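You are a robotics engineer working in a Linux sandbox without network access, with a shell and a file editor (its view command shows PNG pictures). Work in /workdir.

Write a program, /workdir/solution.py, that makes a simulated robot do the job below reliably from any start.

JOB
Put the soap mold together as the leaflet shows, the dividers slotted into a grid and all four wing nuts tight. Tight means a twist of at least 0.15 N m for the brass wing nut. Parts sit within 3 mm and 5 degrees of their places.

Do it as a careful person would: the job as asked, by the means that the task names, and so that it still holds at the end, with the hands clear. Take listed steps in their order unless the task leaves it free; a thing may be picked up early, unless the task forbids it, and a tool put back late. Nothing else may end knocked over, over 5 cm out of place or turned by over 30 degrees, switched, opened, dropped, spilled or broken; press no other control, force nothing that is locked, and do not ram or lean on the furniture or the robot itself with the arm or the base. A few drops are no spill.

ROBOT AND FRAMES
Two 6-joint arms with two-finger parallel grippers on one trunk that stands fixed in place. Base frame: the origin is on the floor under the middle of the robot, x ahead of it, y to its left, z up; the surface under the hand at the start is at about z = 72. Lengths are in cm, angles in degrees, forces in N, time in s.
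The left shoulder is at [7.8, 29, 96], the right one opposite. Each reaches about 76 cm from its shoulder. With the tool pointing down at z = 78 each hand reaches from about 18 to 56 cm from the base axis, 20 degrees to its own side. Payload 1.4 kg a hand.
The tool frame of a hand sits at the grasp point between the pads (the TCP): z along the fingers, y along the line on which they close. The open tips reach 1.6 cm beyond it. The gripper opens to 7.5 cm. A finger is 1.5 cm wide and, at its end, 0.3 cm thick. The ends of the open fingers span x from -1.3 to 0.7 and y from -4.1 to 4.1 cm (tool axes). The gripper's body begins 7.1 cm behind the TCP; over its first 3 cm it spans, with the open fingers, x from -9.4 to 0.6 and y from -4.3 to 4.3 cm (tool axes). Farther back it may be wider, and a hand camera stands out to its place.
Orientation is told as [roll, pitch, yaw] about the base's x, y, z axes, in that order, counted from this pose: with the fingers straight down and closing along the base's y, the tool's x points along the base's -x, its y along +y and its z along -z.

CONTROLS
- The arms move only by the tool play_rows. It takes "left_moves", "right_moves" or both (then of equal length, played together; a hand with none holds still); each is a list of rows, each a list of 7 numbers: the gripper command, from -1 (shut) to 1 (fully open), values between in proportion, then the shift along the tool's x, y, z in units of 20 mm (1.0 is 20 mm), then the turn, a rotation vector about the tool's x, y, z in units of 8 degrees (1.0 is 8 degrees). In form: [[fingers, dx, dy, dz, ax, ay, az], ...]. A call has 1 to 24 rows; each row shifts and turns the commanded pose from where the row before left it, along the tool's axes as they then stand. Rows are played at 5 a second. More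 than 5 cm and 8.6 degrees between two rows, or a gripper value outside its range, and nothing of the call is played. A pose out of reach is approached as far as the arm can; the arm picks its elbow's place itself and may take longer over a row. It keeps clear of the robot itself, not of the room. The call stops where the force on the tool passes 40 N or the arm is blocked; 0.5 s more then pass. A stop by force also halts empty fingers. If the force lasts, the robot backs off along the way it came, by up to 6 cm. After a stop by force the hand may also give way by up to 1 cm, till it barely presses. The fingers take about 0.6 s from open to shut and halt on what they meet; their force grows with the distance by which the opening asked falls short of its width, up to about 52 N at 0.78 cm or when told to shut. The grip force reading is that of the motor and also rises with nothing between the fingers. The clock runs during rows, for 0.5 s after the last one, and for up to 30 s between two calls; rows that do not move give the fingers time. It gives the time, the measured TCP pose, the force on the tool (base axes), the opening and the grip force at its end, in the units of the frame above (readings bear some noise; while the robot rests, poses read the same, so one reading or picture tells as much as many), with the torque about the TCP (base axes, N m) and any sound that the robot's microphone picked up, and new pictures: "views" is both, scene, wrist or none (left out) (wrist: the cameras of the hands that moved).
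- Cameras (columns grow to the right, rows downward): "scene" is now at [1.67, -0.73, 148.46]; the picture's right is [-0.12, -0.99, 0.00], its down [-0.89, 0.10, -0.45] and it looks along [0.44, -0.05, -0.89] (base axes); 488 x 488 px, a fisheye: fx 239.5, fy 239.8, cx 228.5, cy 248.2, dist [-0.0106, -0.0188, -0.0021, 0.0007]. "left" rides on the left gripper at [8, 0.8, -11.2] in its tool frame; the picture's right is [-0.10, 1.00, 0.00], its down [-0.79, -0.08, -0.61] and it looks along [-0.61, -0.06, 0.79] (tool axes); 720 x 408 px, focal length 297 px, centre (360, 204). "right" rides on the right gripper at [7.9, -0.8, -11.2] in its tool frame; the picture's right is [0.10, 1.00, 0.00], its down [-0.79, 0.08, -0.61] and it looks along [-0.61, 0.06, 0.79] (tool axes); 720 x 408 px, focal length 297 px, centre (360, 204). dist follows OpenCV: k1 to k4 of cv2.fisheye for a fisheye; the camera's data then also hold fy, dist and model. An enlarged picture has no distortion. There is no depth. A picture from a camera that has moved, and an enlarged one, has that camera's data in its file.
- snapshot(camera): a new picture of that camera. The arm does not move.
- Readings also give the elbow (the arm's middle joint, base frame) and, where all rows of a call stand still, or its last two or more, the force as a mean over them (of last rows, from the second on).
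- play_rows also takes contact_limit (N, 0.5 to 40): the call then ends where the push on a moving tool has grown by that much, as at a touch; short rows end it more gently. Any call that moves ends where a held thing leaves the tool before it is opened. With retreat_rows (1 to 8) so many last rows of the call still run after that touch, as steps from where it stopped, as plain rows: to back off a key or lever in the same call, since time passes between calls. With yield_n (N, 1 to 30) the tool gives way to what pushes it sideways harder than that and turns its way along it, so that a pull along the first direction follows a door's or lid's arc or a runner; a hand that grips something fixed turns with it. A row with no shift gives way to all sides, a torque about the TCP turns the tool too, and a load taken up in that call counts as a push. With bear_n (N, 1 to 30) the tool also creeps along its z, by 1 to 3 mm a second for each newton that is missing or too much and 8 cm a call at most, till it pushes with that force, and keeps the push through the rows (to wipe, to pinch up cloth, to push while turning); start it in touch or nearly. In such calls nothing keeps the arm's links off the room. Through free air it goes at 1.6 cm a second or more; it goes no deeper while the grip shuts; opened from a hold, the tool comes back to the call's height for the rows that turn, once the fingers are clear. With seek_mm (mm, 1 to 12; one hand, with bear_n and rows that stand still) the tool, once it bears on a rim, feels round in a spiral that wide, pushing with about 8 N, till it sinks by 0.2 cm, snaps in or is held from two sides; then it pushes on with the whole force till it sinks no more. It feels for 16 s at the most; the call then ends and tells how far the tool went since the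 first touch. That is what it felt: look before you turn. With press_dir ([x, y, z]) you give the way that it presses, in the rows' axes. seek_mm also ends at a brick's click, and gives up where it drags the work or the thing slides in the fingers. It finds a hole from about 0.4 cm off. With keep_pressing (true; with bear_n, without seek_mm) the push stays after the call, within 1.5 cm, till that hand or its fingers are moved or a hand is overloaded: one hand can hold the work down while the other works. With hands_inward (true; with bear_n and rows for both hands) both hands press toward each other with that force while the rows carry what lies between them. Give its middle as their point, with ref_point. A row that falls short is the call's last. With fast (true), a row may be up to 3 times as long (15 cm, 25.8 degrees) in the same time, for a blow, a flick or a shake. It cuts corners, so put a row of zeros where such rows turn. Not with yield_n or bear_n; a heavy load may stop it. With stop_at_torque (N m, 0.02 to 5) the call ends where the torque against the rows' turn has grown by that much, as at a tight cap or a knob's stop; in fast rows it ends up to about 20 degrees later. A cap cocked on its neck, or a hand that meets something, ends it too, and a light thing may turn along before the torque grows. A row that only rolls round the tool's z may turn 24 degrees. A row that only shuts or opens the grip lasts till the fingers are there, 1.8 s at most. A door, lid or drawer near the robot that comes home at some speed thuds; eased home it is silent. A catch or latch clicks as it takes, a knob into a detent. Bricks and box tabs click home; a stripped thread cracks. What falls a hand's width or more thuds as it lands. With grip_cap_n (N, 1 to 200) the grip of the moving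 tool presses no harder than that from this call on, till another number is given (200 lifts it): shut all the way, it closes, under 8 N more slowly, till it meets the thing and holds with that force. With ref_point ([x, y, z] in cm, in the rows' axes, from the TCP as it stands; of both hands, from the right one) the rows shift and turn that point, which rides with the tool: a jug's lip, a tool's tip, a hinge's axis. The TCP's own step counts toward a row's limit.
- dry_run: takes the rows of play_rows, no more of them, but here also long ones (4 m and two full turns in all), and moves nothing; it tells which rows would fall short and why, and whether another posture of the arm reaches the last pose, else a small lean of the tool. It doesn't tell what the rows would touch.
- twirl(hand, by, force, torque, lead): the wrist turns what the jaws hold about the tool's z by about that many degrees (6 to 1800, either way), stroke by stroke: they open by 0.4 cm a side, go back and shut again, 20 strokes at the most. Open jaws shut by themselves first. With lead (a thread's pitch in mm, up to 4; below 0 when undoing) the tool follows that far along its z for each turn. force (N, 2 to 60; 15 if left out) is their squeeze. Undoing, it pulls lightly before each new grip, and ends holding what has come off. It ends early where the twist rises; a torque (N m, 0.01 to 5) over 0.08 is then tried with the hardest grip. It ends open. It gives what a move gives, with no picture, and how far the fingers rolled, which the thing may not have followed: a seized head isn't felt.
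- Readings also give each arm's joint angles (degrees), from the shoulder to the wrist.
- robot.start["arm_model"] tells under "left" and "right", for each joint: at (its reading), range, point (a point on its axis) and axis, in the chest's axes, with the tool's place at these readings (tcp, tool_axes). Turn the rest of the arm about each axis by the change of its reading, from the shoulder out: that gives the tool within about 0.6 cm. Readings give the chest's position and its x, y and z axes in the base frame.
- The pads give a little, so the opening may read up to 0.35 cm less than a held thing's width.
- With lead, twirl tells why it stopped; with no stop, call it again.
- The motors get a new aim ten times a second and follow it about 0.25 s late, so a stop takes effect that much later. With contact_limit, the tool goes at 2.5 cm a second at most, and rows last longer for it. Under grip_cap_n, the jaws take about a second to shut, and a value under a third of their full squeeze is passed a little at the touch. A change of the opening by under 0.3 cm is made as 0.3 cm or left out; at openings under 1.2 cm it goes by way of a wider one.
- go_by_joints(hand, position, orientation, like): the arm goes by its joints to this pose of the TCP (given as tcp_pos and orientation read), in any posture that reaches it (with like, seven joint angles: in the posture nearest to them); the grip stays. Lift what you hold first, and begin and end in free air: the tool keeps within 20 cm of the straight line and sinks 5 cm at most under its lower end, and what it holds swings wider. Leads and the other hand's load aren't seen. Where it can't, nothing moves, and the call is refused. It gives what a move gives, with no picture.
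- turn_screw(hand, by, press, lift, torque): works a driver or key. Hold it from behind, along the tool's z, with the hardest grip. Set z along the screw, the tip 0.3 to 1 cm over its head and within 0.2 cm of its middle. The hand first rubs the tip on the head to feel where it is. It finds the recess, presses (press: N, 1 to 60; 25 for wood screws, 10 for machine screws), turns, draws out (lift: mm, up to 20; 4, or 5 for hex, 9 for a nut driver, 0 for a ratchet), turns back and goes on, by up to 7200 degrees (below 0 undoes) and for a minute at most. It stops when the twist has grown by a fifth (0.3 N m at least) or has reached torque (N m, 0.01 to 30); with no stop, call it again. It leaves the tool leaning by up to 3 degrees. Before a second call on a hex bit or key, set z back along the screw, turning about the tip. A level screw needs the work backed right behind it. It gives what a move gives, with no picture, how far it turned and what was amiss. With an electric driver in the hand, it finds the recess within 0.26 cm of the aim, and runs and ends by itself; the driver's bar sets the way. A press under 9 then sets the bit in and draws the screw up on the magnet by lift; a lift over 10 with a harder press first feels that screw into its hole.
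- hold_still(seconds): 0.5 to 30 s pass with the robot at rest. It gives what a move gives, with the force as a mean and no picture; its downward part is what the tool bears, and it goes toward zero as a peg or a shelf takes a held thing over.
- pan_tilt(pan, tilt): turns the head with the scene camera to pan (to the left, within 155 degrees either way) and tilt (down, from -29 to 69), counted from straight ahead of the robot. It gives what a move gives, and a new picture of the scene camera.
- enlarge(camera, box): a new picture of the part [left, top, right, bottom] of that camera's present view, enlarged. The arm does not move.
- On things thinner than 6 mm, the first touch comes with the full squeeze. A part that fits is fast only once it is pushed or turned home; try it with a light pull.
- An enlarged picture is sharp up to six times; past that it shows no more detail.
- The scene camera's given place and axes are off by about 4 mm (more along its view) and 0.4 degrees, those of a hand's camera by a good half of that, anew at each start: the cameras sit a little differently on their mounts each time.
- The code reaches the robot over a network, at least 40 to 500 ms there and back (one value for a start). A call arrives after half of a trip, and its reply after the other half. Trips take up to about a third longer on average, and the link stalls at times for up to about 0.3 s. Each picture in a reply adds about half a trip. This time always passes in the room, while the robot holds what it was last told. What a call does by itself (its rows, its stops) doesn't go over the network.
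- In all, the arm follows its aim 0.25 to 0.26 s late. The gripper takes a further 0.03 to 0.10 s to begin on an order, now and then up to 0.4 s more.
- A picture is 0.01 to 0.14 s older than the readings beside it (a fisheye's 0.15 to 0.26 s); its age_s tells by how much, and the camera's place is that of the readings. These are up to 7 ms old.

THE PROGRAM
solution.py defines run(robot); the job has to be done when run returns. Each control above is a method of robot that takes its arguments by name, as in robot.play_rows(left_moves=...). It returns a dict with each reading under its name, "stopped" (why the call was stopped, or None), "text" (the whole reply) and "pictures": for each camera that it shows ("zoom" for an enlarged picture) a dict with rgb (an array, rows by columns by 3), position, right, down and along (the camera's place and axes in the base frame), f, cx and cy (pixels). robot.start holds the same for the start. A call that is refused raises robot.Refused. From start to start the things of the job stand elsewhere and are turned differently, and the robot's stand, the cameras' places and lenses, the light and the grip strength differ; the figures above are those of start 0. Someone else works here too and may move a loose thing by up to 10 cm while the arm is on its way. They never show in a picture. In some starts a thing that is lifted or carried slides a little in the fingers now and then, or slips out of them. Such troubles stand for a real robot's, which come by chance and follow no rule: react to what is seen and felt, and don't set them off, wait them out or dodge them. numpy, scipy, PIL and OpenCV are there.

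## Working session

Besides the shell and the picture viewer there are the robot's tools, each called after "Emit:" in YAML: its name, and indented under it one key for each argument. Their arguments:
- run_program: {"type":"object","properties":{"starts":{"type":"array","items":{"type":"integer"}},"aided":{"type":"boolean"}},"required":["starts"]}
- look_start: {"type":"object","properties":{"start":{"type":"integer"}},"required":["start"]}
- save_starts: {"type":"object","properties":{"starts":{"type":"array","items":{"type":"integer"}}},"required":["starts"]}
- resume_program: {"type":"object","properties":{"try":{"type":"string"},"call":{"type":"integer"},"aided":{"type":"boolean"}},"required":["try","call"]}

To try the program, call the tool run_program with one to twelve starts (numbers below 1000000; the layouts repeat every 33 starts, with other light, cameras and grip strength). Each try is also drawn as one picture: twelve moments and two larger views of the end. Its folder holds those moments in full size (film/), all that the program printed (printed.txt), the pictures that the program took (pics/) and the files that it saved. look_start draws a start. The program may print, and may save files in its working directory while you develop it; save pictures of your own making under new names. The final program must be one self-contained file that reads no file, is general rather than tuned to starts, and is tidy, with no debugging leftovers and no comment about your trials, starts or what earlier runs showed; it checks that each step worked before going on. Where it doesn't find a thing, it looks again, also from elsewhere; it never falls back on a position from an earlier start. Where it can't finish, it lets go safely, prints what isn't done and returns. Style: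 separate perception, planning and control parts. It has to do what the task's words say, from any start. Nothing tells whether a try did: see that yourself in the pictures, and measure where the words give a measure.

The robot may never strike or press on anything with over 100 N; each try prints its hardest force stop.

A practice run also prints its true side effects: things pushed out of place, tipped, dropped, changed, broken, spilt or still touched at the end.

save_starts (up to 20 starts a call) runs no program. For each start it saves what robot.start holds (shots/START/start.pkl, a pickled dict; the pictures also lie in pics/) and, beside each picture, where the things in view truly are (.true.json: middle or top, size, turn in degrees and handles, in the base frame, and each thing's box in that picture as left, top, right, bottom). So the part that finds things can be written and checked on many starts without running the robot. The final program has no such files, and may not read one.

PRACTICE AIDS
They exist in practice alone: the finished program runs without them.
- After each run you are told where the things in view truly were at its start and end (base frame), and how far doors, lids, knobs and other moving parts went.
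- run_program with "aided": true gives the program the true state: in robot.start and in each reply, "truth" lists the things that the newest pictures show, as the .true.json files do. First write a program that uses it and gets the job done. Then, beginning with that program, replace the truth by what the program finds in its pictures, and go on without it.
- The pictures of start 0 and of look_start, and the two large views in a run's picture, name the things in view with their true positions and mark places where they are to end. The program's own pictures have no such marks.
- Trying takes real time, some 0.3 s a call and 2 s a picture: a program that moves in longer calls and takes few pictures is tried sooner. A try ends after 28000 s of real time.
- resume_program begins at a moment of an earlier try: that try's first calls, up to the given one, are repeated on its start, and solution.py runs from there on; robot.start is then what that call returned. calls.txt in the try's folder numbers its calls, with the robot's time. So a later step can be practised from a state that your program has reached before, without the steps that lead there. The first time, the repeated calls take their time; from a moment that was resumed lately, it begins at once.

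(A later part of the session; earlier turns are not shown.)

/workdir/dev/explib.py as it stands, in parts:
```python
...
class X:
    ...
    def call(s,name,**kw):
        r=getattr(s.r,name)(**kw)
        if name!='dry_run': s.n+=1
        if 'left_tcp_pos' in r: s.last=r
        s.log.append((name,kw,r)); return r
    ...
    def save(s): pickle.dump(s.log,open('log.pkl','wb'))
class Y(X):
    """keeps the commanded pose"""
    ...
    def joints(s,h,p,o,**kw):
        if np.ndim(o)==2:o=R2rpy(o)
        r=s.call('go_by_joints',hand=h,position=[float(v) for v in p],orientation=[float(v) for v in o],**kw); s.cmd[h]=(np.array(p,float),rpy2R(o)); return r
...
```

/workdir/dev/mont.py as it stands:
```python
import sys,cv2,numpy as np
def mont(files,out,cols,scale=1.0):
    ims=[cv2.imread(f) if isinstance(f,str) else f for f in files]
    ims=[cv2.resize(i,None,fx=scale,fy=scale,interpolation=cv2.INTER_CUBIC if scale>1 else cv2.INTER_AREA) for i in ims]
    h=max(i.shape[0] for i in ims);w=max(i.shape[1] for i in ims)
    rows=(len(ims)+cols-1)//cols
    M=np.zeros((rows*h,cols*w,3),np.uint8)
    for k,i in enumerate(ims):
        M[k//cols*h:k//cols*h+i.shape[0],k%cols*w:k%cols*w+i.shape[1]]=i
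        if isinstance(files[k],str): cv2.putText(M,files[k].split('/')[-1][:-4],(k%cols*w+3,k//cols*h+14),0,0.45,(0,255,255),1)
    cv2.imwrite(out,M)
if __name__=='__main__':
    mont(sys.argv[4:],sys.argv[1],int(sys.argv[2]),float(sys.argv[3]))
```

Emit:
run_program:
  starts: [0]
  aided: true

```text
start 0: the program ran to its end; ended at 35 s after 26 calls; force stops 0; side effects: none; picture: runs/007_start0/film.png
truly, at the start (base frame, cm): long mold wall middle [49.6, 15.8, 74.5], turned 1.0 degrees; short mold wall middle [59.3, -30.0, 74.5], turned -83.0 degrees; dark clamp bar middle [38.5, -48.8, 72.6], turned -29.0 degrees; long mold wall middle [59.3, 23.2, 74.5], turned -4.0 degrees; short mold wall middle [68.0, -28.6, 74.5], turned -96.0 degrees; dark clamp bar middle [56.3, 46.7, 72.6], turned 139.0 degrees; long white divider middle [49.4, 33.7, 75.0], turned 2.0 degrees; long white divider middle [49.5, 29.5, 75.0], turned 2.0 degrees; short green divider middle [45.6, -20.9, 75.0], turned 5.0 degrees; short green divider middle [46.0, -25.1, 75.0], turned 5.0 degrees; short green divider middle [46.4, -29.3, 75.0], turned 5.0 degrees; short green divider middle [46.8, -33.5, 75.0], turned 5.0 degrees; brass wing nut middle [40.3, -7.5, 72.7], turned 163.0 degrees; brass wing nut middle [35.6, -20.3, 72.7], turned -95.0 degrees; brass wing nut middle [36.9, 5.0, 72.7], turned 28.0 degrees; brass wing nut middle [39.4, -38.6, 72.7], turned 1.0 degrees
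truly, at the end (base frame, cm): long mold wall middle [49.6, 15.8, 74.5], turned 1.0 degrees; short mold wall middle [59.3, -30.0, 74.5], turned -83.0 degrees; dark clamp bar middle [38.5, -48.8, 72.6], turned -29.0 degrees; long mold wall middle [59.3, 23.2, 74.5], turned -4.0 degrees; short mold wall middle [68.0, -28.6, 74.5], turned -96.0 degrees; dark clamp bar middle [56.3, 46.7, 72.6], turned 139.0 degrees; long white divider middle [49.4, 33.7, 75.0], turned 2.0 degrees; long white divider middle [49.5, 29.5, 75.0], turned 2.0 degrees; short green divider middle [45.6, -20.9, 75.0], turned 5.0 degrees; short green divider middle [46.0, -25.1, 75.0], turned 5.0 degrees; short green divider middle [46.4, -29.3, 75.0], turned 5.0 degrees; short green divider middle [46.8, -33.5, 75.0], turned 5.0 degrees; brass wing nut middle [38.6, -7.6, 72.7], turned 173.0 degrees; brass wing nut middle [36.9, 5.0, 72.7], turned 28.0 degrees; brass wing nut middle [39.4, -38.6, 72.7], turned 1.0 degrees; soap mold base middle [52.8, -0.9, 76.8], turned -94.0 degrees
2 move t 4.3 p [45.67, 9.28, 88.43] o [-0.2, -10.0, 0.1] F [-7.5, 3.1, -1.2] T [-0.03, 0.08, 0.03] w 7.5 0.1 q [26.7, 42.4, 0.0, 67.4, 61.2, 94.3, 26.4] 
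4 move t 8.0 p [46.63, 8.93, 79.66] o [-0.3, -10.6, 0.3] F [-0.3, -0.5, 1.0] T [-0.02, 0.05, 0.06] w 3.04 0.0 q [26.6, 49.5, 0.0, 75.2, 45.7, 94.5, 26.5] 
5 grip t 9.3 p [46.55, 9.48, 79.45] o [0.8, -10.3, 0.1] F [-1.9, 1.0, 0.5] T [0.53, 0.19, 0.09] w 0.57 51.8 q [26.3, 49.6, 0.0, 75.5, 45.9, 95.3, 26.1] 
[]
7 pull t 11.2 p [46.32, 9.3, 79.43] o [0.6, -13.8, 0.3] F [8.0, -3.5, 0.7] T [0.65, 0.23, 0.06] w 0.6 52.6 q [27.2, 46.4, 0.0, 81.6, 40.0, 96.8, 26.8] 
[]
9 pull t 13.1 p [45.98, 9.35, 79.38] o [0.5, -17.2, 0.6] F [9.4, -3.9, 0.1] T [0.83, 0.24, 0.04] w 0.62 51.5 q [27.9, 43.3, 0.0, 87.6, 34.1, 98.5, 27.4] 
[]
11 pull t 14.9 p [44.52, 9.57, 79.37] o [1.1, -18.5, 0.6] F [9.1, -2.0, -0.5] T [0.78, 0.04, 0.02] w 0.6 52.4 q [29.0, 39.9, 0.0, 93.8, 30.7, 100.0, 28.5] 
[]
13 pull t 16.9 p [42.83, 9.72, 79.35] o [1.6, -19.1, 0.9] F [10.7, -2.1, 1.1] T [0.67, -0.1, -0.01] w 0.6 51.9 q [30.3, 36.9, 0.0, 99.2, 28.2, 101.1, 29.9] 
[]
15 pull t 18.8 p [40.73, 9.8, 79.33] o [1.8, -19.1, 0.9] F [9.9, -2.6, 0.5] T [0.73, -0.08, 0.04] w 0.6 51.8 q [31.8, 33.8, 0.0, 104.6, 26.3, 101.7, 31.4] 
[]
17 back t 21.8 p [41.41, 10.16, 79.53] o [2.1, 0.5, -1.6] F [-12.7, 3.8, 3.7] T [-0.22, 0.0, -0.01] w 0.57 51.9 q [27.3, 48.8, 0.0, 78.0, 54.5, 91.7, 25.7] 
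18 lift t 23.4 p [43.69, 10.61, 79.94] o [3.0, -4.0, -1.0] F [-8.5, 4.3, -4.1] T [-0.06, 0.26, 0.03] w 0.55 52.1 q [26.4, 48.9, 0.0, 76.2, 52.7, 94.4, 25.4] 
19 lift t 24.9 p [44.42, 10.71, 80.87] o [3.9, -5.1, -1.0] F [0.1, 1.7, -7.3] T [0.3, 0.26, 0.01] w 0.55 52.3 q [26.4, 48.9, 0.0, 73.9, 54.4, 95.7, 25.4] 
20 lift t 26.4 p [44.79, 10.61, 81.91] o [4.1, -5.2, -0.8] F [-1.3, 0.4, -7.4] T [0.41, 0.25, 0.02] w 0.55 52.2 q [26.3, 48.9, 0.0, 71.3, 56.8, 95.9, 25.6] 
[]
23 back t 30.1 p [44.93, 10.85, 79.52] o [3.0, -6.5, -0.1] F [-0.9, 3.1, 4.0] T [-0.47, -0.02, 0.05] w 0.57 51.9 q [25.8, 49.3, 0.0, 76.3, 50.0, 95.5, 25.7] 
25 back t 34.5 p [40.44, 9.38, 87.74] o [0.4, -10.0, -0.3] F [6.6, -2.0, 0.0] T [0.03, -0.04, -0.05] w 2.97 0.0 q [30.0, 31.8, 0.0, 86.3, 53.4, 95.3, 29.3] 
[]
```

```bash
cd /workdir; cut -c1-190 $(ls -d runs/* | tail -1)/printed.txt | head -70
```

```text
2 move t 4.3 p [45.67, 9.28, 88.43] o [-0.2, -10.0, 0.1] F [-7.5, 3.1, -1.2] T [-0.03, 0.08, 0.03] w 7.5 0.1 q [26.7, 42.4, 0.0, 67.4, 61.2, 94.3, 26.4] 
4 move t 8.0 p [46.63, 8.93, 79.66] o [-0.3, -10.6, 0.3] F [-0.3, -0.5, 1.0] T [-0.02, 0.05, 0.06] w 3.04 0.0 q [26.6, 49.5, 0.0, 75.2, 45.7, 94.5, 26.5] 
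5 grip t 9.3 p [46.55, 9.48, 79.45] o [0.8, -10.3, 0.1] F [-1.9, 1.0, 0.5] T [0.53, 0.19, 0.09] w 0.57 51.8 q [26.3, 49.6, 0.0, 75.5, 45.9, 95.3, 26.1] 
[]
7 pull t 11.2 p [46.32, 9.3, 79.43] o [0.6, -13.8, 0.3] F [8.0, -3.5, 0.7] T [0.65, 0.23, 0.06] w 0.6 52.6 q [27.2, 46.4, 0.0, 81.6, 40.0, 96.8, 26.8] 
[]
9 pull t 13.1 p [45.98, 9.35, 79.38] o [0.5, -17.2, 0.6] F [9.4, -3.9, 0.1] T [0.83, 0.24, 0.04] w 0.62 51.5 q [27.9, 43.3, 0.0, 87.6, 34.1, 98.5, 27.4] 
[]
11 pull t 14.9 p [44.52, 9.57, 79.37] o [1.1, -18.5, 0.6] F [9.1, -2.0, -0.5] T [0.78, 0.04, 0.02] w 0.6 52.4 q [29.0, 39.9, 0.0, 93.8, 30.7, 100.0, 28.5] 
[]
13 pull t 16.9 p [42.83, 9.72, 79.35] o [1.6, -19.1, 0.9] F [10.7, -2.1, 1.1] T [0.67, -0.1, -0.01] w 0.6 51.9 q [30.3, 36.9, 0.0, 99.2, 28.2, 101.1, 29.9] 
[]
15 pull t 18.8 p [40.73, 9.8, 79.33] o [1.8, -19.1, 0.9] F [9.9, -2.6, 0.5] T [0.73, -0.08, 0.04] w 0.6 51.8 q [31.8, 33.8, 0.0, 104.6, 26.3, 101.7, 31.4] 
[]
17 back t 21.8 p [41.41, 10.16, 79.53] o [2.1, 0.5, -1.6] F [-12.7, 3.8, 3.7] T [-0.22, 0.0, -0.01] w 0.57 51.9 q [27.3, 48.8, 0.0, 78.0, 54.5, 91.7, 25.7] 
18 lift t 23.4 p [43.69, 10.61, 79.94] o [3.0, -4.0, -1.0] F [-8.5, 4.3, -4.1] T [-0.06, 0.26, 0.03] w 0.55 52.1 q [26.4, 48.9, 0.0, 76.2, 52.7, 94.4, 25.4] 
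19 lift t 24.9 p [44.42, 10.71, 80.87] o [3.9, -5.1, -1.0] F [0.1, 1.7, -7.3] T [0.3, 0.26, 0.01] w 0.55 52.3 q [26.4, 48.9, 0.0, 73.9, 54.4, 95.7, 25.4] 
20 lift t 26.4 p [44.79, 10.61, 81.91] o [4.1, -5.2, -0.8] F [-1.3, 0.4, -7.4] T [0.41, 0.25, 0.02] w 0.55 52.2 q [26.3, 48.9, 0.0, 71.3, 56.8, 95.9, 25.6] 
[]
23 back t 30.1 p [44.93, 10.85, 79.52] o [3.0, -6.5, -0.1] F [-0.9, 3.1, 4.0] T [-0.47, -0.02, 0.05] w 0.57 51.9 q [25.8, 49.3, 0.0, 76.3, 50.0, 95.5, 25.7] 
25 back t 34.5 p [40.44, 9.38, 87.74] o [0.4, -10.0, -0.3] F [6.6, -2.0, 0.0] T [0.03, -0.04, -0.05] w 2.97 0.0 q [30.0, 31.8, 0.0, 86.3, 53.4, 95.3, 29.3] 
[]
```

```bash
cd /workdir; python3 - <<'EOF'
import sys;sys.path.insert(0,'dev')
from mont import mont
mont([f'shots/{i}/pics/000_left.png' for i in range(20)],'/tmp/m.png',4,0.5)
import pickle
for i in range(20):
    s=pickle.load(open(f'shots/{i}/start.pkl','rb'));p=s['pictures']
    print(i,s['head pan, tilt'],s['chest position'],p['scene']['f'],p['scene']['cx'],p['scene']['cy'],p['scene']['rgb'].shape,p['left']['f'],p['right']['f'],p['left']['rgb'].shape,s['left_tcp_pos'],s['right_tcp_pos'])
EOF
```

```text
0 [-6.6, 63.4] [0.0, -0.0, 96.0] 239.5 228.5 248.2 (488, 488, 3) 297.3 297.3 (408, 720, 3) [30.08, 14.3, 99.15] [31.13, -11.84, 98.8]
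1 [-9.9, 45.5] [0.01, 0.01, 96.0] 239.5 228.5 248.2 (488, 488, 3) 297.3 297.3 (408, 720, 3) [30.68, 13.1, 98.46] [31.04, -11.99, 97.77]
2 [-20.5, 54.9] [-0.01, -0.01, 96.01] 239.5 228.5 248.2 (488, 488, 3) 297.3 297.3 (408, 720, 3) [23.87, 48.36, 100.21] [31.7, -10.03, 94.42]
3 [2.6, 64.8] [-0.0, -0.01, 95.99] 239.5 228.5 248.2 (488, 488, 3) 297.3 297.3 (408, 720, 3) [29.78, 14.97, 96.62] [35.52, -17.31, 94.43]
4 [1.8, 53.5] [-0.02, 0.01, 96.01] 239.5 228.5 248.2 (488, 488, 3) 297.3 297.3 (408, 720, 3) [30.15, 14.52, 100.41] [29.31, -15.99, 100.45]
5 [-4.5, 45.0] [-0.01, -0.01, 96.0] 239.5 228.5 248.2 (488, 488, 3) 297.3 297.3 (408, 720, 3) [30.91, 12.64, 97.66] [25.71, -46.51, 100.84]
6 [-31.2, 64.7] [0.01, -0.02, 96.01] 239.5 228.5 248.2 (488, 488, 3) 297.3 297.3 (408, 720, 3) [26.66, 45.35, 97.95] [25.8, -47.21, 101.86]
7 [-21.2, 50.3] [0.0, -0.03, 96.0] 239.5 228.5 248.2 (488, 488, 3) 297.3 297.3 (408, 720, 3) [34.62, 19.1, 94.39] [27.7, -44.28, 100.28]
8 [-17.0, 62.3] [-0.02, -0.02, 95.97] 239.5 228.5 248.2 (488, 488, 3) 297.3 297.3 (408, 720, 3) [25.46, 9.51, 101.34] [24.43, -48.43, 100.2]
9 [-0.7, 68.8] [0.0, -0.0, 95.99] 239.5 228.5 248.2 (488, 488, 3) 297.3 297.3 (408, 720, 3) [31.39, 23.74, 97.87] [32.63, -7.16, 94.42]
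10 [2.1, 45.8] [-0.0, -0.01, 95.99] 239.5 228.5 248.2 (488, 488, 3) 297.3 297.3 (408, 720, 3) [30.55, 13.67, 97.61] [30.86, -54.47, 94.49]
11 [22.7, 51.1] [0.03, -0.0, 96.01] 239.5 228.5 248.2 (488, 488, 3) 297.3 297.3 (408, 720, 3) [28.83, 17.04, 99.99] [29.14, -41.91, 97.36]
12 [19.6, 45.2] [-0.0, -0.01, 96.0] 239.5 228.5 248.2 (488, 488, 3) 297.3 297.3 (408, 720, 3) [34.79, 32.62, 96.36] [38.53, -42.77, 94.42]
13 [-1.6, 65.9] [0.01, 0.01, 96.01] 239.5 228.5 248.2 (488, 488, 3) 297.3 297.3 (408, 720, 3) [34.94, 18.47, 94.43] [31.71, -10.03, 94.41]
14 [-25.2, 58.1] [0.01, -0.01, 96.01] 239.5 228.5 248.2 (488, 488, 3) 297.3 297.3 (408, 720, 3) [34.92, 18.37, 94.45] [26.22, -46.53, 100.0]
15 [10.5, 68.7] [-0.02, 0.02, 96.02] 239.5 228.5 248.2 (488, 488, 3) 297.3 297.3 (408, 720, 3) [29.6, 25.98, 99.25] [30.18, -39.29, 96.28]
16 [1.8, 63.6] [-0.01, -0.0, 95.99] 239.5 228.5 248.2 (488, 488, 3) 297.3 297.3 (408, 720, 3) [36.16, 15.62, 94.38] [27.24, -44.64, 100.76]
17 [6.2, 49.0] [0.01, 0.01, 96.0] 239.5 228.5 248.2 (488, 488, 3) 297.3 297.3 (408, 720, 3) [32.12, 8.96, 94.45] [25.59, -47.18, 97.86]
18 [-17.6, 52.1] [0.0, -0.01, 96.01] 239.5 228.5 248.2 (488, 488, 3) 297.3 297.3 (408, 720, 3) [29.25, 15.95, 98.65] [35.76, -48.42, 94.46]
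19 [-5.3, 48.7] [-0.0, 0.01, 96.0] 239.5 228.5 248.2 (488, 488, 3) 297.3 297.3 (408, 720, 3) [29.72, 15.4, 99.48] [28.01, -43.64, 97.54]
```

View /tmp/m.png

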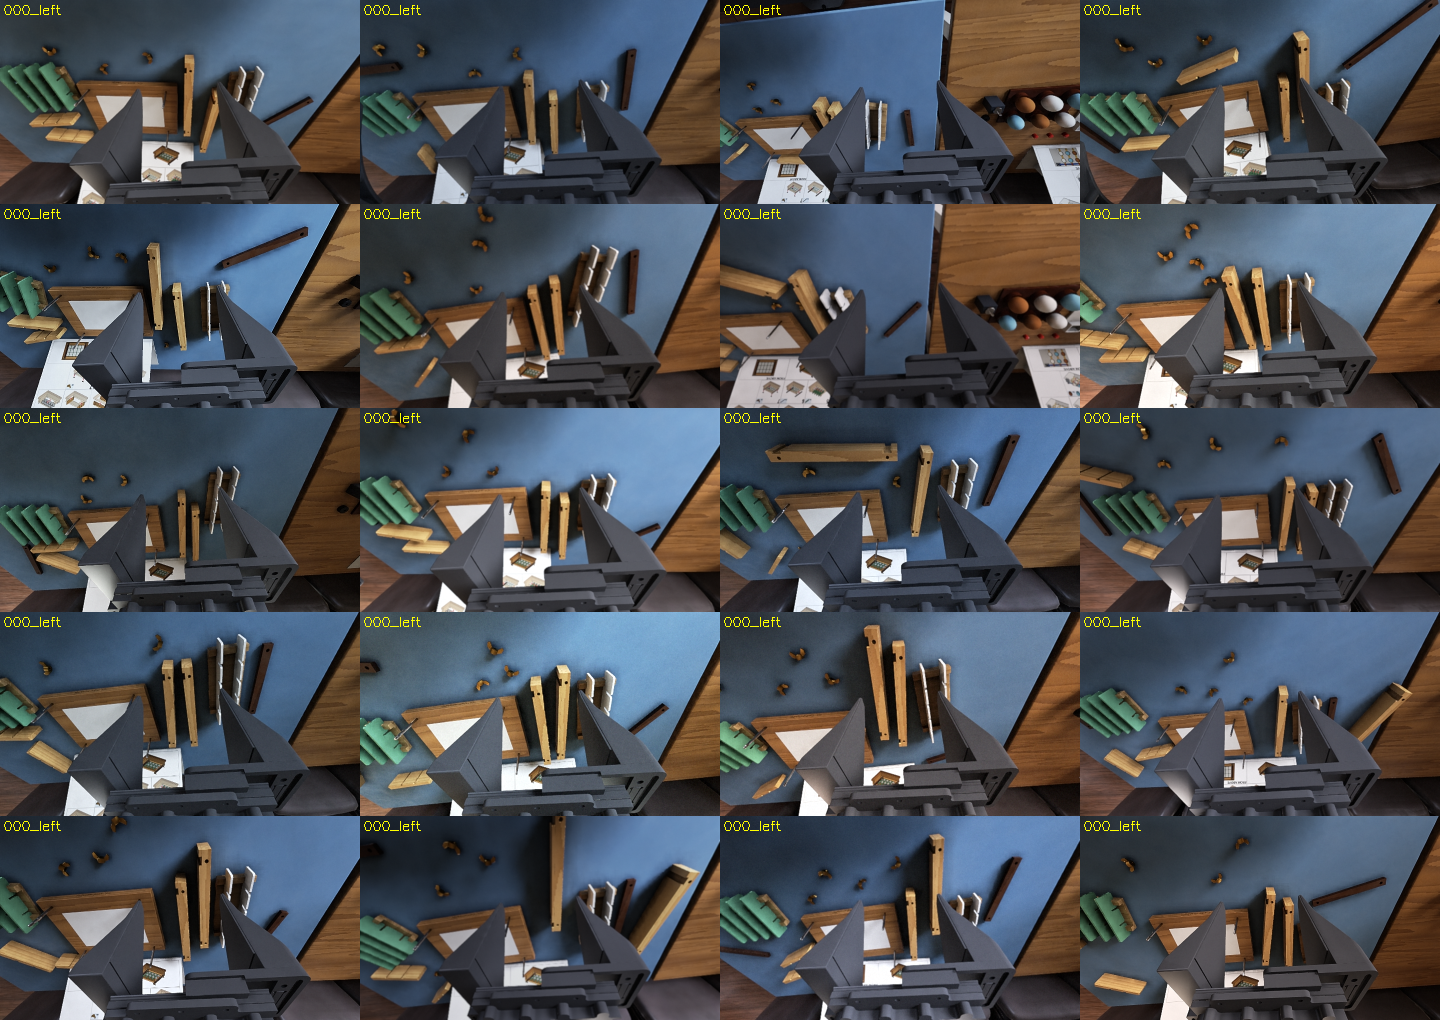

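```bash
cd /workdir; cat > dev/e4.py <<'EOF'
def run(robot):
    x=Y(robot)
    x.joints('left',[14,56,97],[0,0,60])
    x.joints('right',[14,-56,97],[0,0,-60])
    x.call('pan_tilt',pan=0,tilt=58)
    for box in ([68,175,218,325],[158,175,308,325],[250,175,400,325]):
        r=x.call('enlarge',camera='scene',box=box)
    x.save()
EOF
cat dev/explib.py dev/e4.py > solution.py
```

```text
(no output)
```

Emit:
run_program:
  starts: [0,1,2,3,4,5,6,7,8,9]
  aided: true

```text
start 0: the program ran to its end; ended at 7 s after 6 calls; force stops 0; side effects: none; picture: runs/008_start0/film.png
truly, at the start (base frame, cm): long mold wall middle [49.6, 15.8, 74.5], turned 1.0 degrees; short mold wall middle [59.3, -30.0, 74.5], turned -83.0 degrees; dark clamp bar middle [38.5, -48.8, 72.6], turned -29.0 degrees; long mold wall middle [59.3, 23.2, 74.5], turned -4.0 degrees; short mold wall middle [68.0, -28.6, 74.5], turned -96.0 degrees; dark clamp bar middle [56.3, 46.7, 72.6], turned 139.0 degrees; long white divider middle [49.4, 33.7, 75.0], turned 2.0 degrees; long white divider middle [49.5, 29.5, 75.0], turned 2.0 degrees; short green divider middle [45.6, -20.9, 75.0], turned 5.0 degrees; short green divider middle [46.0, -25.1, 75.0], turned 5.0 degrees; short green divider middle [46.4, -29.3, 75.0], turned 5.0 degrees; short green divider middle [46.8, -33.5, 75.0], turned 5.0 degrees; brass wing nut middle [40.3, -7.5, 72.7], turned 163.0 degrees; brass wing nut middle [35.6, -20.3, 72.7], turned -95.0 degrees; brass wing nut middle [36.9, 5.0, 72.7], turned 28.0 degrees; brass wing nut middle [39.4, -38.6, 72.7], turned 1.0 degrees
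truly, at the end (base frame, cm): long mold wall middle [49.6, 15.8, 74.5], turned 1.0 degrees; short mold wall middle [59.3, -30.0, 74.5], turned -83.0 degrees; dark clamp bar middle [38.5, -48.8, 72.6], turned -29.0 degrees; long mold wall middle [59.3, 23.2, 74.5], turned -4.0 degrees; short mold wall middle [68.0, -28.6, 74.5], turned -96.0 degrees; dark clamp bar middle [56.3, 46.7, 72.6], turned 139.0 degrees; long white divider middle [49.4, 33.7, 75.0], turned 2.0 degrees; long white divider middle [49.5, 29.5, 75.0], turned 2.0 degrees; short green divider middle [45.6, -20.9, 75.0], turned 5.0 degrees; short green divider middle [46.0, -25.1, 75.0], turned 5.0 degrees; short green divider middle [46.4, -29.3, 75.0], turned 5.0 degrees; short green divider middle [46.8, -33.5, 75.0], turned 5.0 degrees; brass wing nut middle [40.3, -7.5, 72.7], turned 163.0 degrees; brass wing nut middle [35.6, -20.3, 72.7], turned -95.0 degrees; brass wing nut middle [36.9, 5.0, 72.7], turned 28.0 degrees; brass wing nut middle [39.4, -38.6, 72.7], turned 1.0 degrees

start 1: the program ran to its end; ended at 7 s after 6 calls; force stops 0; side effects: none; picture: runs/008_start1/film.png
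truly, at the start (base frame, cm): long mold wall middle [53.5, 7.7, 74.5], turned -5.0 degrees; short mold wall middle [76.3, -38.8, 74.5], turned -8.0 degrees; dark clamp bar middle [36.0, -35.4, 72.6], turned 92.0 degrees; long mold wall middle [60.6, 14.7, 74.5], turned -1.0 degrees; short mold wall middle [44.5, -53.0, 74.5], turned 7.0 degrees; dark clamp bar middle [46.7, 36.2, 72.6], turned -172.0 degrees; long white divider middle [55.6, 28.8, 75.0], turned 1.0 degrees; long white divider middle [55.7, 24.6, 75.0], turned 1.0 degrees; short green divider middle [49.4, -32.6, 75.0], turned 8.0 degrees; short green divider middle [50.0, -36.8, 75.0], turned 8.0 degrees; short green divider middle [50.5, -40.9, 75.0], turned 8.0 degrees; short green divider middle [51.1, -45.1, 75.0], turned 8.0 degrees; brass wing nut middle [32.4, -17.0, 72.7], turned -30.0 degrees; brass wing nut middle [39.6, -6.0, 72.7], turned 84.0 degrees; brass wing nut middle [31.1, -27.2, 72.7], turned 130.0 degrees; brass wing nut middle [35.4, 6.6, 72.7], turned -177.0 degrees
truly, at the end (base frame, cm): long mold wall middle [53.5, 7.7, 74.5], turned -5.0 degrees; short mold wall middle [76.3, -38.8, 74.5], turned -8.0 degrees; dark clamp bar middle [36.0, -35.4, 72.6], turned 92.0 degrees; long mold wall middle [60.6, 14.7, 74.5], turned -1.0 degrees; short mold wall middle [44.5, -53.0, 74.5], turned 7.0 degrees; dark clamp bar middle [46.7, 36.2, 72.6], turned -172.0 degrees; long white divider middle [55.6, 28.8, 75.0], turned 1.0 degrees; long white divider middle [55.7, 24.6, 75.0], turned 1.0 degrees; short green divider middle [49.4, -32.6, 75.0], turned 8.0 degrees; short green divider middle [50.0, -36.8, 75.0], turned 8.0 degrees; short green divider middle [50.5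, -40.9, 75.0], turned 8.0 degrees; short green divider middle [51.1, -45.1, 75.0], turned 8.0 degrees; brass wing nut middle [32.4, -17.0, 72.7], turned -30.0 degrees; brass wing nut middle [39.6, -6.0, 72.7], turned 84.0 degrees; brass wing nut middle [31.1, -27.2, 72.7], turned 130.0 degrees; brass wing nut middle [35.4, 6.6, 72.7], turned -177.0 degrees

start 2: the program ran to its end; ended at 6 s after 6 calls; force stops 0; side effects: none; picture: runs/008_start2/film.png
truly, at the start (base frame, cm): long mold wall middle [55.7, 19.3, 74.5], turned -2.0 degrees; short mold wall middle [73.7, -5.5, 74.5], turned 84.0 degrees; dark clamp bar middle [54.8, -47.6, 72.6], turned 151.0 degrees; long mold wall middle [58.0, 23.6, 74.5], turned 0.0 degrees; short mold wall middle [68.4, -31.7, 74.5], turned 120.0 degrees; dark clamp bar middle [60.2, 47.8, 72.6], turned -178.0 degrees; long white divider middle [55.5, 37.1, 75.0], turned -11.0 degrees; long white divider middle [54.6, 32.9, 75.0], turned -11.0 degrees; short green divider middle [52.3, -25.1, 75.0], turned 5.0 degrees; short green divider middle [52.7, -29.2, 75.0], turned 5.0 degrees; short green divider middle [53.1, -33.4, 75.0], turned 5.0 degrees; short green divider middle [53.5, -37.6, 75.0], turned 5.0 degrees; brass wing nut middle [45.6, -5.5, 72.7], turned 34.0 degrees; brass wing nut middle [42.6, 3.4, 72.7], turned 51.0 degrees; brass wing nut middle [41.4, -21.7, 72.7], turned 36.0 degrees; brass wing nut middle [35.9, -0.4, 72.7], turned 128.0 degrees
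truly, at the end (base frame, cm): long mold wall middle [55.7, 19.3, 74.5], turned -2.0 degrees; short mold wall middle [73.7, -5.5, 74.5], turned 84.0 degrees; dark clamp bar middle [54.8, -47.6, 72.6], turned 151.0 degrees; long mold wall middle [58.0, 23.6, 74.5], turned 0.0 degrees; short mold wall middle [68.4, -31.7, 74.5], turned 120.0 degrees; dark clamp bar middle [60.2, 47.8, 72.6], turned -178.0 degrees; long white divider middle [55.5, 37.1, 75.0], turned -11.0 degrees; long white divider middle [54.6, 32.9, 75.0], turned -11.0 degrees; short green divider middle [52.3, -25.1, 75.0], turned 5.0 degrees; short green divider middle [52.7, -29.2, 75.0], turned 5.0 degrees; short green divider middle [53.1, -33.4, 75.0], turned 5.0 degrees; short green divider middle [53.5, -37.6, 75.0], turned 5.0 degrees; brass wing nut middle [45.6, -5.5, 72.7], turned 34.0 degrees; brass wing nut middle [42.6, 3.4, 72.7], turned 51.0 degrees; brass wing nut middle [41.4, -21.7, 72.7], turned 36.0 degrees; brass wing nut middle [35.9, -0.4, 72.7], turned 128.0 degrees

start 3: the program ran to its end; ended at 6 s after 6 calls; force stops 0; side effects: none; picture: runs/008_start3/film.png
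truly, at the start (base frame, cm): long mold wall middle [57.0, 18.9, 74.5], turned -2.0 degrees; short mold wall middle [36.7, 1.9, 74.5], turned 102.0 degrees; dark clamp bar middle [56.9, -49.1, 72.6], turned -5.0 degrees; long mold wall middle [47.3, 24.4, 74.5], turned 3.0 degrees; short mold wall middle [61.6, -32.1, 74.5], turned 83.0 degrees; dark clamp bar middle [39.0, 43.7, 72.6], turned 129.0 degrees; long white divider middle [59.4, 37.1, 75.0], turned 7.0 degrees; long white divider middle [59.9, 33.0, 75.0], turned 7.0 degrees; short green divider middle [47.3, -22.6, 75.0], turned -9.0 degrees; short green divider middle [46.7, -26.7, 75.0], turned -9.0 degrees; short green divider middle [46.0, -30.9, 75.0], turned -9.0 degrees; short green divider middle [45.3, -35.0, 75.0], turned -9.0 degrees; brass wing nut middle [34.1, -10.3, 72.7], turned -91.0 degrees; brass wing nut middle [29.1, -14.4, 72.7], turned -142.0 degrees; brass wing nut middle [31.2, 3.2, 72.7], turned -98.0 degrees; brass wing nut middle [53.4, -42.5, 72.7], turned -15.0 degrees
truly, at the end (base frame, cm): long mold wall middle [57.0, 18.9, 74.5], turned -2.0 degrees; short mold wall middle [36.7, 1.9, 74.5], turned 102.0 degrees; dark clamp bar middle [56.9, -49.1, 72.6], turned -5.0 degrees; long mold wall middle [47.3, 24.4, 74.5], turned 3.0 degrees; short mold wall middle [61.6, -32.1, 74.5], turned 83.0 degrees; dark clamp bar middle [39.0, 43.7, 72.6], turned 129.0 degrees; long white divider middle [59.4, 37.1, 75.0], turned 7.0 degrees; long white divider middle [59.9, 33.0, 75.0], turned 7.0 degrees; short green divider middle [47.3, -22.6, 75.0], turned -9.0 degrees; short green divider middle [46.7, -26.7, 75.0], turned -9.0 degrees; short green divider middle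 [46.0, -30.9, 75.0], turned -9.0 degrees; short green divider middle [45.3, -35.0, 75.0], turned -9.0 degrees; brass wing nut middle [34.1, -10.3, 72.7], turned -91.0 degrees; brass wing nut middle [29.1, -14.4, 72.7], turned -142.0 degrees; brass wing nut middle [31.2, 3.2, 72.7], turned -98.0 degrees; brass wing nut middle [53.4, -42.5, 72.7], turned -15.0 degrees

start 4: the program ran to its end; ended at 7 s after 6 calls; force stops 0; side effects: none; picture: runs/008_start4/film.png
truly, at the start (base frame, cm): long mold wall middle [45.5, 6.5, 74.5], turned -3.0 degrees; short mold wall middle [57.9, -38.3, 74.5], turned 81.0 degrees; dark clamp bar middle [47.5, -58.6, 72.6], turned -135.0 degrees; long mold wall middle [57.1, 13.3, 74.5], turned 4.0 degrees; short mold wall middle [64.9, -39.1, 74.5], turned -78.0 degrees; dark clamp bar middle [34.0, 34.1, 72.6], turned -66.0 degrees; long white divider middle [53.4, 26.6, 75.0], turned 6.0 degrees; long white divider middle [53.9, 22.4, 75.0], turned 6.0 degrees; short green divider middle [47.1, -32.7, 75.0], turned -21.0 degrees; short green divider middle [45.6, -36.6, 75.0], turned -21.0 degrees; short green divider middle [44.1, -40.5, 75.0], turned -21.0 degrees; short green divider middle [42.6, -44.5, 75.0], turned -21.0 degrees; brass wing nut middle [72.9, 6.9, 72.7], turned -7.0 degrees; brass wing nut middle [38.3, -23.0, 72.7], turned -94.0 degrees; brass wing nut middle [35.5, -1.8, 72.7], turned 48.0 degrees; brass wing nut middle [34.3, -9.2, 72.7], turned -153.0 degrees
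truly, at the end (base frame, cm): long mold wall middle [45.5, 6.5, 74.5], turned -3.0 degrees; short mold wall middle [57.9, -38.3, 74.5], turned 81.0 degrees; dark clamp bar middle [47.5, -58.6, 72.6], turned -135.0 degrees; long mold wall middle [57.1, 13.3, 74.5], turned 4.0 degrees; short mold wall middle [64.9, -39.1, 74.5], turned -78.0 degrees; dark clamp bar middle [34.0, 34.1, 72.6], turned -66.0 degrees; long white divider middle [53.4, 26.6, 75.0], turned 6.0 degrees; long white divider middle [53.9, 22.4, 75.0], turned 6.0 degrees; short green divider middle [47.1, -32.7, 75.0], turned -21.0 degrees; short green divider middle [45.6, -36.6, 75.0], turned -21.0 degrees; short green divider middle [44.1, -40.5, 75.0], turned -21.0 degrees; short green divider middle [42.6, -44.5, 75.0], turned -21.0 degrees; brass wing nut middle [72.9, 6.9, 72.7], turned -7.0 degrees; brass wing nut middle [38.3, -23.0, 72.7], turned -94.0 degrees; brass wing nut middle [35.5, -1.8, 72.7], turned 48.0 degrees; brass wing nut middle [34.3, -9.2, 72.7], turned -153.0 degrees

start 5: the program ran to its end; ended at 5 s after 6 calls; force stops 0; side effects: none; picture: runs/008_start5/film.png
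truly, at the start (base frame, cm): long mold wall middle [54.8, 10.9, 74.5], turned 1.0 degrees; short mold wall middle [54.3, -34.6, 74.5], turned -90.0 degrees; dark clamp bar middle [46.8, -53.9, 72.6], turned -17.0 degrees; long mold wall middle [52.9, 16.3, 74.5], turned -1.0 degrees; short mold wall middle [70.5, -36.5, 74.5], turned -49.0 degrees; dark clamp bar middle [45.9, 37.8, 72.6], turned 8.0 degrees; long white divider middle [44.8, 27.7, 75.0], turned -14.0 degrees; long white divider middle [43.8, 23.7, 75.0], turned -14.0 degrees; short green divider middle [42.6, -27.2, 75.0], turned 6.0 degrees; short green divider middle [43.0, -31.4, 75.0], turned 6.0 degrees; short green divider middle [43.4, -35.5, 75.0], turned 6.0 degrees; short green divider middle [43.9, -39.7, 75.0], turned 6.0 degrees; brass wing nut middle [39.9, -4.4, 72.7], turned -94.0 degrees; brass wing nut middle [23.8, 3.8, 72.7], turned -141.0 degrees; brass wing nut middle [29.2, 0.7, 72.7], turned 54.0 degrees; brass wing nut middle [34.0, -20.3, 72.7], turned -30.0 degrees
truly, at the end (base frame, cm): long mold wall middle [54.8, 10.9, 74.5], turned 1.0 degrees; short mold wall middle [54.3, -34.6, 74.5], turned -90.0 degrees; dark clamp bar middle [46.8, -53.9, 72.6], turned -17.0 degrees; long mold wall middle [52.9, 16.3, 74.5], turned -1.0 degrees; short mold wall middle [70.5, -36.5, 74.5], turned -49.0 degrees; dark clamp bar middle [45.9, 37.8, 72.6], turned 8.0 degrees; long white divider middle [44.8, 27.7, 75.0], turned -14.0 degrees; long white divider middle [43.8, 23.7, 75.0], turned -14.0 degrees; short green divider middle [42.6, -27.2, 75.0], turned 6.0 degrees; short green divider middle [43.0, -31.4, 75.0], turned 6.0 degrees; short green divider middle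 [43.4, -35.5, 75.0], turned 6.0 degrees; short green divider middle [43.9, -39.7, 75.0], turned 6.0 degrees; brass wing nut middle [39.9, -4.4, 72.7], turned -94.0 degrees; brass wing nut middle [23.8, 3.8, 72.7], turned -141.0 degrees; brass wing nut middle [29.2, 0.7, 72.7], turned 54.0 degrees; brass wing nut middle [34.0, -20.3, 72.7], turned -30.0 degrees

start 6: the program ran to its end; ended at 4 s after 6 calls; force stops 0; side effects: none; picture: runs/008_start6/film.png
truly, at the start (base frame, cm): long mold wall middle [34.0, -0.6, 74.5], turned 65.0 degrees; short mold wall middle [64.5, -33.9, 74.5], turned -109.0 degrees; dark clamp bar middle [57.2, -58.6, 72.6], turned -167.0 degrees; long mold wall middle [48.2, 17.8, 74.5], turned -3.0 degrees; short mold wall middle [76.7, -42.1, 74.5], turned -109.0 degrees; dark clamp bar middle [55.8, 43.9, 72.6], turned -40.0 degrees; long white divider middle [51.1, 28.4, 75.0], turned 5.0 degrees; long white divider middle [51.5, 24.2, 75.0], turned 5.0 degrees; short green divider middle [44.4, -29.7, 75.0], turned 1.0 degrees; short green divider middle [44.5, -33.9, 75.0], turned 1.0 degrees; short green divider middle [44.6, -38.1, 75.0], turned 1.0 degrees; short green divider middle [44.7, -42.3, 75.0], turned 1.0 degrees; brass wing nut middle [46.3, 4.5, 72.7], turned 107.0 degrees; brass wing nut middle [46.3, -17.0, 72.7], turned -59.0 degrees; brass wing nut middle [46.7, 12.5, 72.7], turned -1.0 degrees; brass wing nut middle [40.3, -20.9, 72.7], turned -122.0 degrees
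truly, at the end (base frame, cm): long mold wall middle [34.0, -0.6, 74.5], turned 65.0 degrees; short mold wall middle [64.5, -33.9, 74.5], turned -109.0 degrees; dark clamp bar middle [57.2, -58.6, 72.6], turned -167.0 degrees; long mold wall middle [48.2, 17.8, 74.5], turned -3.0 degrees; short mold wall middle [76.7, -42.1, 74.5], turned -109.0 degrees; dark clamp bar middle [55.8, 43.9, 72.6], turned -40.0 degrees; long white divider middle [51.1, 28.4, 75.0], turned 5.0 degrees; long white divider middle [51.5, 24.2, 75.0], turned 5.0 degrees; short green divider middle [44.4, -29.7, 75.0], turned 1.0 degrees; short green divider middle [44.5, -33.9, 75.0], turned 1.0 degrees; short green divider middle [44.6, -38.1, 75.0], turned 1.0 degrees; short green divider middle [44.7, -42.3, 75.0], turned 1.0 degrees; brass wing nut middle [46.3, 4.5, 72.7], turned 107.0 degrees; brass wing nut middle [46.3, -17.0, 72.7], turned -59.0 degrees; brass wing nut middle [46.7, 12.5, 72.7], turned -1.0 degrees; brass wing nut middle [40.3, -20.9, 72.7], turned -122.0 degrees

start 7: the program ran to its end; ended at 6 s after 6 calls; force stops 0; side effects: none; picture: runs/008_start7/film.png
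truly, at the start (base frame, cm): long mold wall middle [54.3, 12.9, 74.5], turned 6.0 degrees; short mold wall middle [61.0, -35.8, 74.5], turned -109.0 degrees; dark clamp bar middle [47.4, -53.3, 72.6], turned 32.0 degrees; long mold wall middle [55.2, 18.6, 74.5], turned 3.0 degrees; short mold wall middle [70.3, -32.6, 74.5], turned -93.0 degrees; dark clamp bar middle [64.8, 43.5, 72.6], turned -142.0 degrees; long white divider middle [54.5, 29.9, 75.0], turned 2.0 degrees; long white divider middle [54.7, 25.7, 75.0], turned 2.0 degrees; short green divider middle [44.5, -28.3, 75.0], turned 3.0 degrees; short green divider middle [44.7, -32.5, 75.0], turned 3.0 degrees; short green divider middle [44.9, -36.7, 75.0], turned 3.0 degrees; short green divider middle [45.1, -40.9, 75.0], turned 3.0 degrees; brass wing nut middle [32.4, 5.6, 72.7], turned 128.0 degrees; brass wing nut middle [36.9, -1.7, 72.7], turned -93.0 degrees; brass wing nut middle [39.3, 4.5, 72.7], turned 54.0 degrees; brass wing nut middle [44.0, 5.9, 72.7], turned 102.0 degrees
truly, at the end (base frame, cm): long mold wall middle [54.3, 12.9, 74.5], turned 6.0 degrees; short mold wall middle [61.0, -35.8, 74.5], turned -109.0 degrees; dark clamp bar middle [47.4, -53.3, 72.6], turned 32.0 degrees; long mold wall middle [55.2, 18.6, 74.5], turned 3.0 degrees; short mold wall middle [70.3, -32.6, 74.5], turned -93.0 degrees; dark clamp bar middle [64.8, 43.5, 72.6], turned -142.0 degrees; long white divider middle [54.5, 29.9, 75.0], turned 2.0 degrees; long white divider middle [54.7, 25.7, 75.0], turned 2.0 degrees; short green divider middle [44.5, -28.3, 75.0], turned 3.0 degrees; short green divider middle [44.7, -32.5, 75.0], turned 3.0 degrees; short green divider middle [44.9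, -36.7, 75.0], turned 3.0 degrees; short green divider middle [45.1, -40.9, 75.0], turned 3.0 degrees; brass wing nut middle [32.4, 5.6, 72.7], turned 128.0 degrees; brass wing nut middle [36.9, -1.7, 72.7], turned -93.0 degrees; brass wing nut middle [39.3, 4.5, 72.7], turned 54.0 degrees; brass wing nut middle [44.0, 5.9, 72.7], turned 102.0 degrees

start 8: the program ran to its end; ended at 6 s after 6 calls; force stops 0; side effects: none; picture: runs/008_start8/film.png
truly, at the start (base frame, cm): long mold wall middle [53.0, 9.8, 74.5], turned -2.0 degrees; short mold wall middle [57.9, -37.4, 74.5], turned -89.0 degrees; dark clamp bar middle [68.2, -54.2, 72.6], turned -18.0 degrees; long mold wall middle [57.8, 14.3, 74.5], turned -180.0 degrees; short mold wall middle [67.7, -40.7, 74.5], turned 43.0 degrees; dark clamp bar middle [56.9, 34.7, 72.6], turned 32.0 degrees; long white divider middle [43.9, 24.4, 75.0], turned -3.0 degrees; long white divider middle [43.6, 20.2, 75.0], turned -3.0 degrees; short green divider middle [47.9, -32.3, 75.0], turned -2.0 degrees; short green divider middle [47.8, -36.5, 75.0], turned -2.0 degrees; short green divider middle [47.6, -40.7, 75.0], turned -2.0 degrees; short green divider middle [47.5, -44.9, 75.0], turned -2.0 degrees; brass wing nut middle [33.8, -16.0, 72.7], turned 92.0 degrees; brass wing nut middle [35.1, -5.9, 72.7], turned -14.0 degrees; brass wing nut middle [40.5, -19.3, 72.7], turned -131.0 degrees; narrow divider holder middle [43.8, 22.3, 73.0], turned -93.0 degrees
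truly, at the end (base frame, cm): long mold wall middle [53.0, 9.8, 74.5], turned -2.0 degrees; short mold wall middle [57.9, -37.4, 74.5], turned -89.0 degrees; dark clamp bar middle [68.2, -54.2, 72.6], turned -18.0 degrees; long mold wall middle [57.8, 14.3, 74.5], turned -180.0 degrees; short mold wall middle [67.7, -40.7, 74.5], turned 43.0 degrees; dark clamp bar middle [56.9, 34.7, 72.6], turned 32.0 degrees; long white divider middle [43.9, 24.4, 75.0], turned -3.0 degrees; long white divider middle [43.6, 20.2, 75.0], turned -3.0 degrees; short green divider middle [47.9, -32.3, 75.0], turned -2.0 degrees; short green divider middle [47.8, -36.5, 75.0], turned -2.0 degrees; short green divider middle [47.6, -40.7, 75.0], turned -2.0 degrees; short green divider middle [47.5, -44.9, 75.0], turned -2.0 degrees; brass wing nut middle [33.8, -16.0, 72.7], turned 92.0 degrees; brass wing nut middle [35.1, -5.9, 72.7], turned -14.0 degrees; brass wing nut middle [69.0, -24.6, 72.7], turned 136.0 degrees; brass wing nut middle [40.5, -19.3, 72.7], turned -131.0 degrees

start 9: the program ran to its end; ended at 6 s after 6 calls; force stops 0; side effects: none; picture: runs/008_start9/film.png
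truly, at the start (base frame, cm): long mold wall middle [56.5, 22.2, 74.5], turned -5.0 degrees; short mold wall middle [59.1, -27.2, 74.5], turned 73.0 degrees; dark clamp bar middle [46.6, -38.5, 72.6], turned 179.0 degrees; long mold wall middle [60.5, 28.0, 74.5], turned -1.0 degrees; short mold wall middle [67.5, -24.3, 74.5], turned 82.0 degrees; dark clamp bar middle [67.6, 52.2, 72.6], turned -53.0 degrees; long white divider middle [52.3, 39.3, 75.0], turned 0.0 degrees; long white divider middle [52.3, 35.1, 75.0], turned 0.0 degrees; short green divider middle [45.6, -19.7, 75.0], turned 1.0 degrees; short green divider middle [45.7, -23.9, 75.0], turned 1.0 degrees; short green divider middle [45.7, -28.1, 75.0], turned 1.0 degrees; short green divider middle [45.8, -32.3, 75.0], turned 1.0 degrees; brass wing nut middle [38.6, -2.8, 72.7], turned -36.0 degrees; brass wing nut middle [26.1, -7.3, 72.7], turned 179.0 degrees; brass wing nut middle [30.3, 6.5, 72.7], turned 132.0 degrees; brass wing nut middle [39.1, 9.9, 72.7], turned -68.0 degrees
truly, at the end (base frame, cm): long mold wall middle [56.5, 22.2, 74.5], turned -5.0 degrees; short mold wall middle [59.1, -27.2, 74.5], turned 73.0 degrees; dark clamp bar middle [46.6, -38.5, 72.6], turned 179.0 degrees; long mold wall middle [60.5, 28.0, 74.5], turned -1.0 degrees; short mold wall middle [67.5, -24.3, 74.5], turned 82.0 degrees; dark clamp bar middle [67.6, 52.2, 72.6], turned -53.0 degrees; long white divider middle [52.3, 39.3, 75.0], turned 0.0 degrees; long white divider middle [52.3, 35.1, 75.0], turned 0.0 degrees; short green divider middle [45.6, -19.7, 75.0], turned 1.0 degrees; short green divider middle [45.7, -23.9, 75.0], turned 1.0 degrees; short green divider middle [45.7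, -28.1, 75.0], turned 1.0 degrees; short green divider middle [45.8, -32.3, 75.0], turned 1.0 degrees; brass wing nut middle [38.6, -2.8, 72.7], turned -36.0 degrees; brass wing nut middle [26.1, -7.3, 72.7], turned 179.0 degrees; brass wing nut middle [30.3, 6.5, 72.7], turned 132.0 degrees; brass wing nut middle [39.1, 9.9, 72.7], turned -68.0 degrees
```

```bash
cd /workdir; ls -la --time-style=full-iso runs/*/film.png | tail -10
```

```text
-rw-r--r-- 1 agent agent  885682 1970-01-01 00:00:00.000000000 +0000 runs/008_start0/film.png
-rw-r--r-- 1 agent agent  867120 1970-01-01 00:00:00.000000000 +0000 runs/008_start1/film.png
-rw-r--r-- 1 agent agent  840451 1970-01-01 00:00:00.000000000 +0000 runs/008_start2/film.png
-rw-r--r-- 1 agent agent  871033 1970-01-01 00:00:00.000000000 +0000 runs/008_start3/film.png
-rw-r--r-- 1 agent agent  865959 1970-01-01 00:00:00.000000000 +0000 runs/008_start4/film.png
-rw-r--r-- 1 agent agent  856556 1970-01-01 00:00:00.000000000 +0000 runs/008_start5/film.png
-rw-r--r-- 1 agent agent  881831 1970-01-01 00:00:00.000000000 +0000 runs/008_start6/film.png
-rw-r--r-- 1 agent agent  902069 1970-01-01 00:00:00.000000000 +0000 runs/008_start7/film.png
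-rw-r--r-- 1 agent agent  878243 1970-01-01 00:00:00.000000000 +0000 runs/008_start8/film.png
-rw-r--r-- 1 agent agent  877016 1970-01-01 00:00:00.000000000 +0000 runs/008_start9/film.png
```

```bash
cd /workdir; python3 dev/mont.py /tmp/m.png 3 1 runs/008_start{1,4,6}/pics/*zoom.png; cat runs/008_start1/pics/*zoom.json
```

```text
{"position": [2.35, 0.01, 149.08], "right": [0.0012, -1.0, 0.0], "down": [-0.8486, -0.001, -0.529], "along": [0.529, 0.0006, -0.8486], "f": 610.3, "cx": 514.7, "cy": 237.5, "age_s": 0.247}{"position": [2.35, 0.01, 149.08], "right": [0.0012, -1.0, 0.0], "down": [-0.8486, -0.001, -0.529], "along": [0.529, 0.0006, -0.8486], "f": 722.4, "cx": 228.2, "cy": 237.5, "age_s": 0.239}{"position": [2.35, 0.01, 149.08], "right": [0.0012, -1.0, 0.0], "down": [-0.8486, -0.001, -0.529], "along": [0.529, 0.0006, -0.8486], "f": 579.2, "cx": -52.4, "cy": 237.6, "age_s": 0.247}
```

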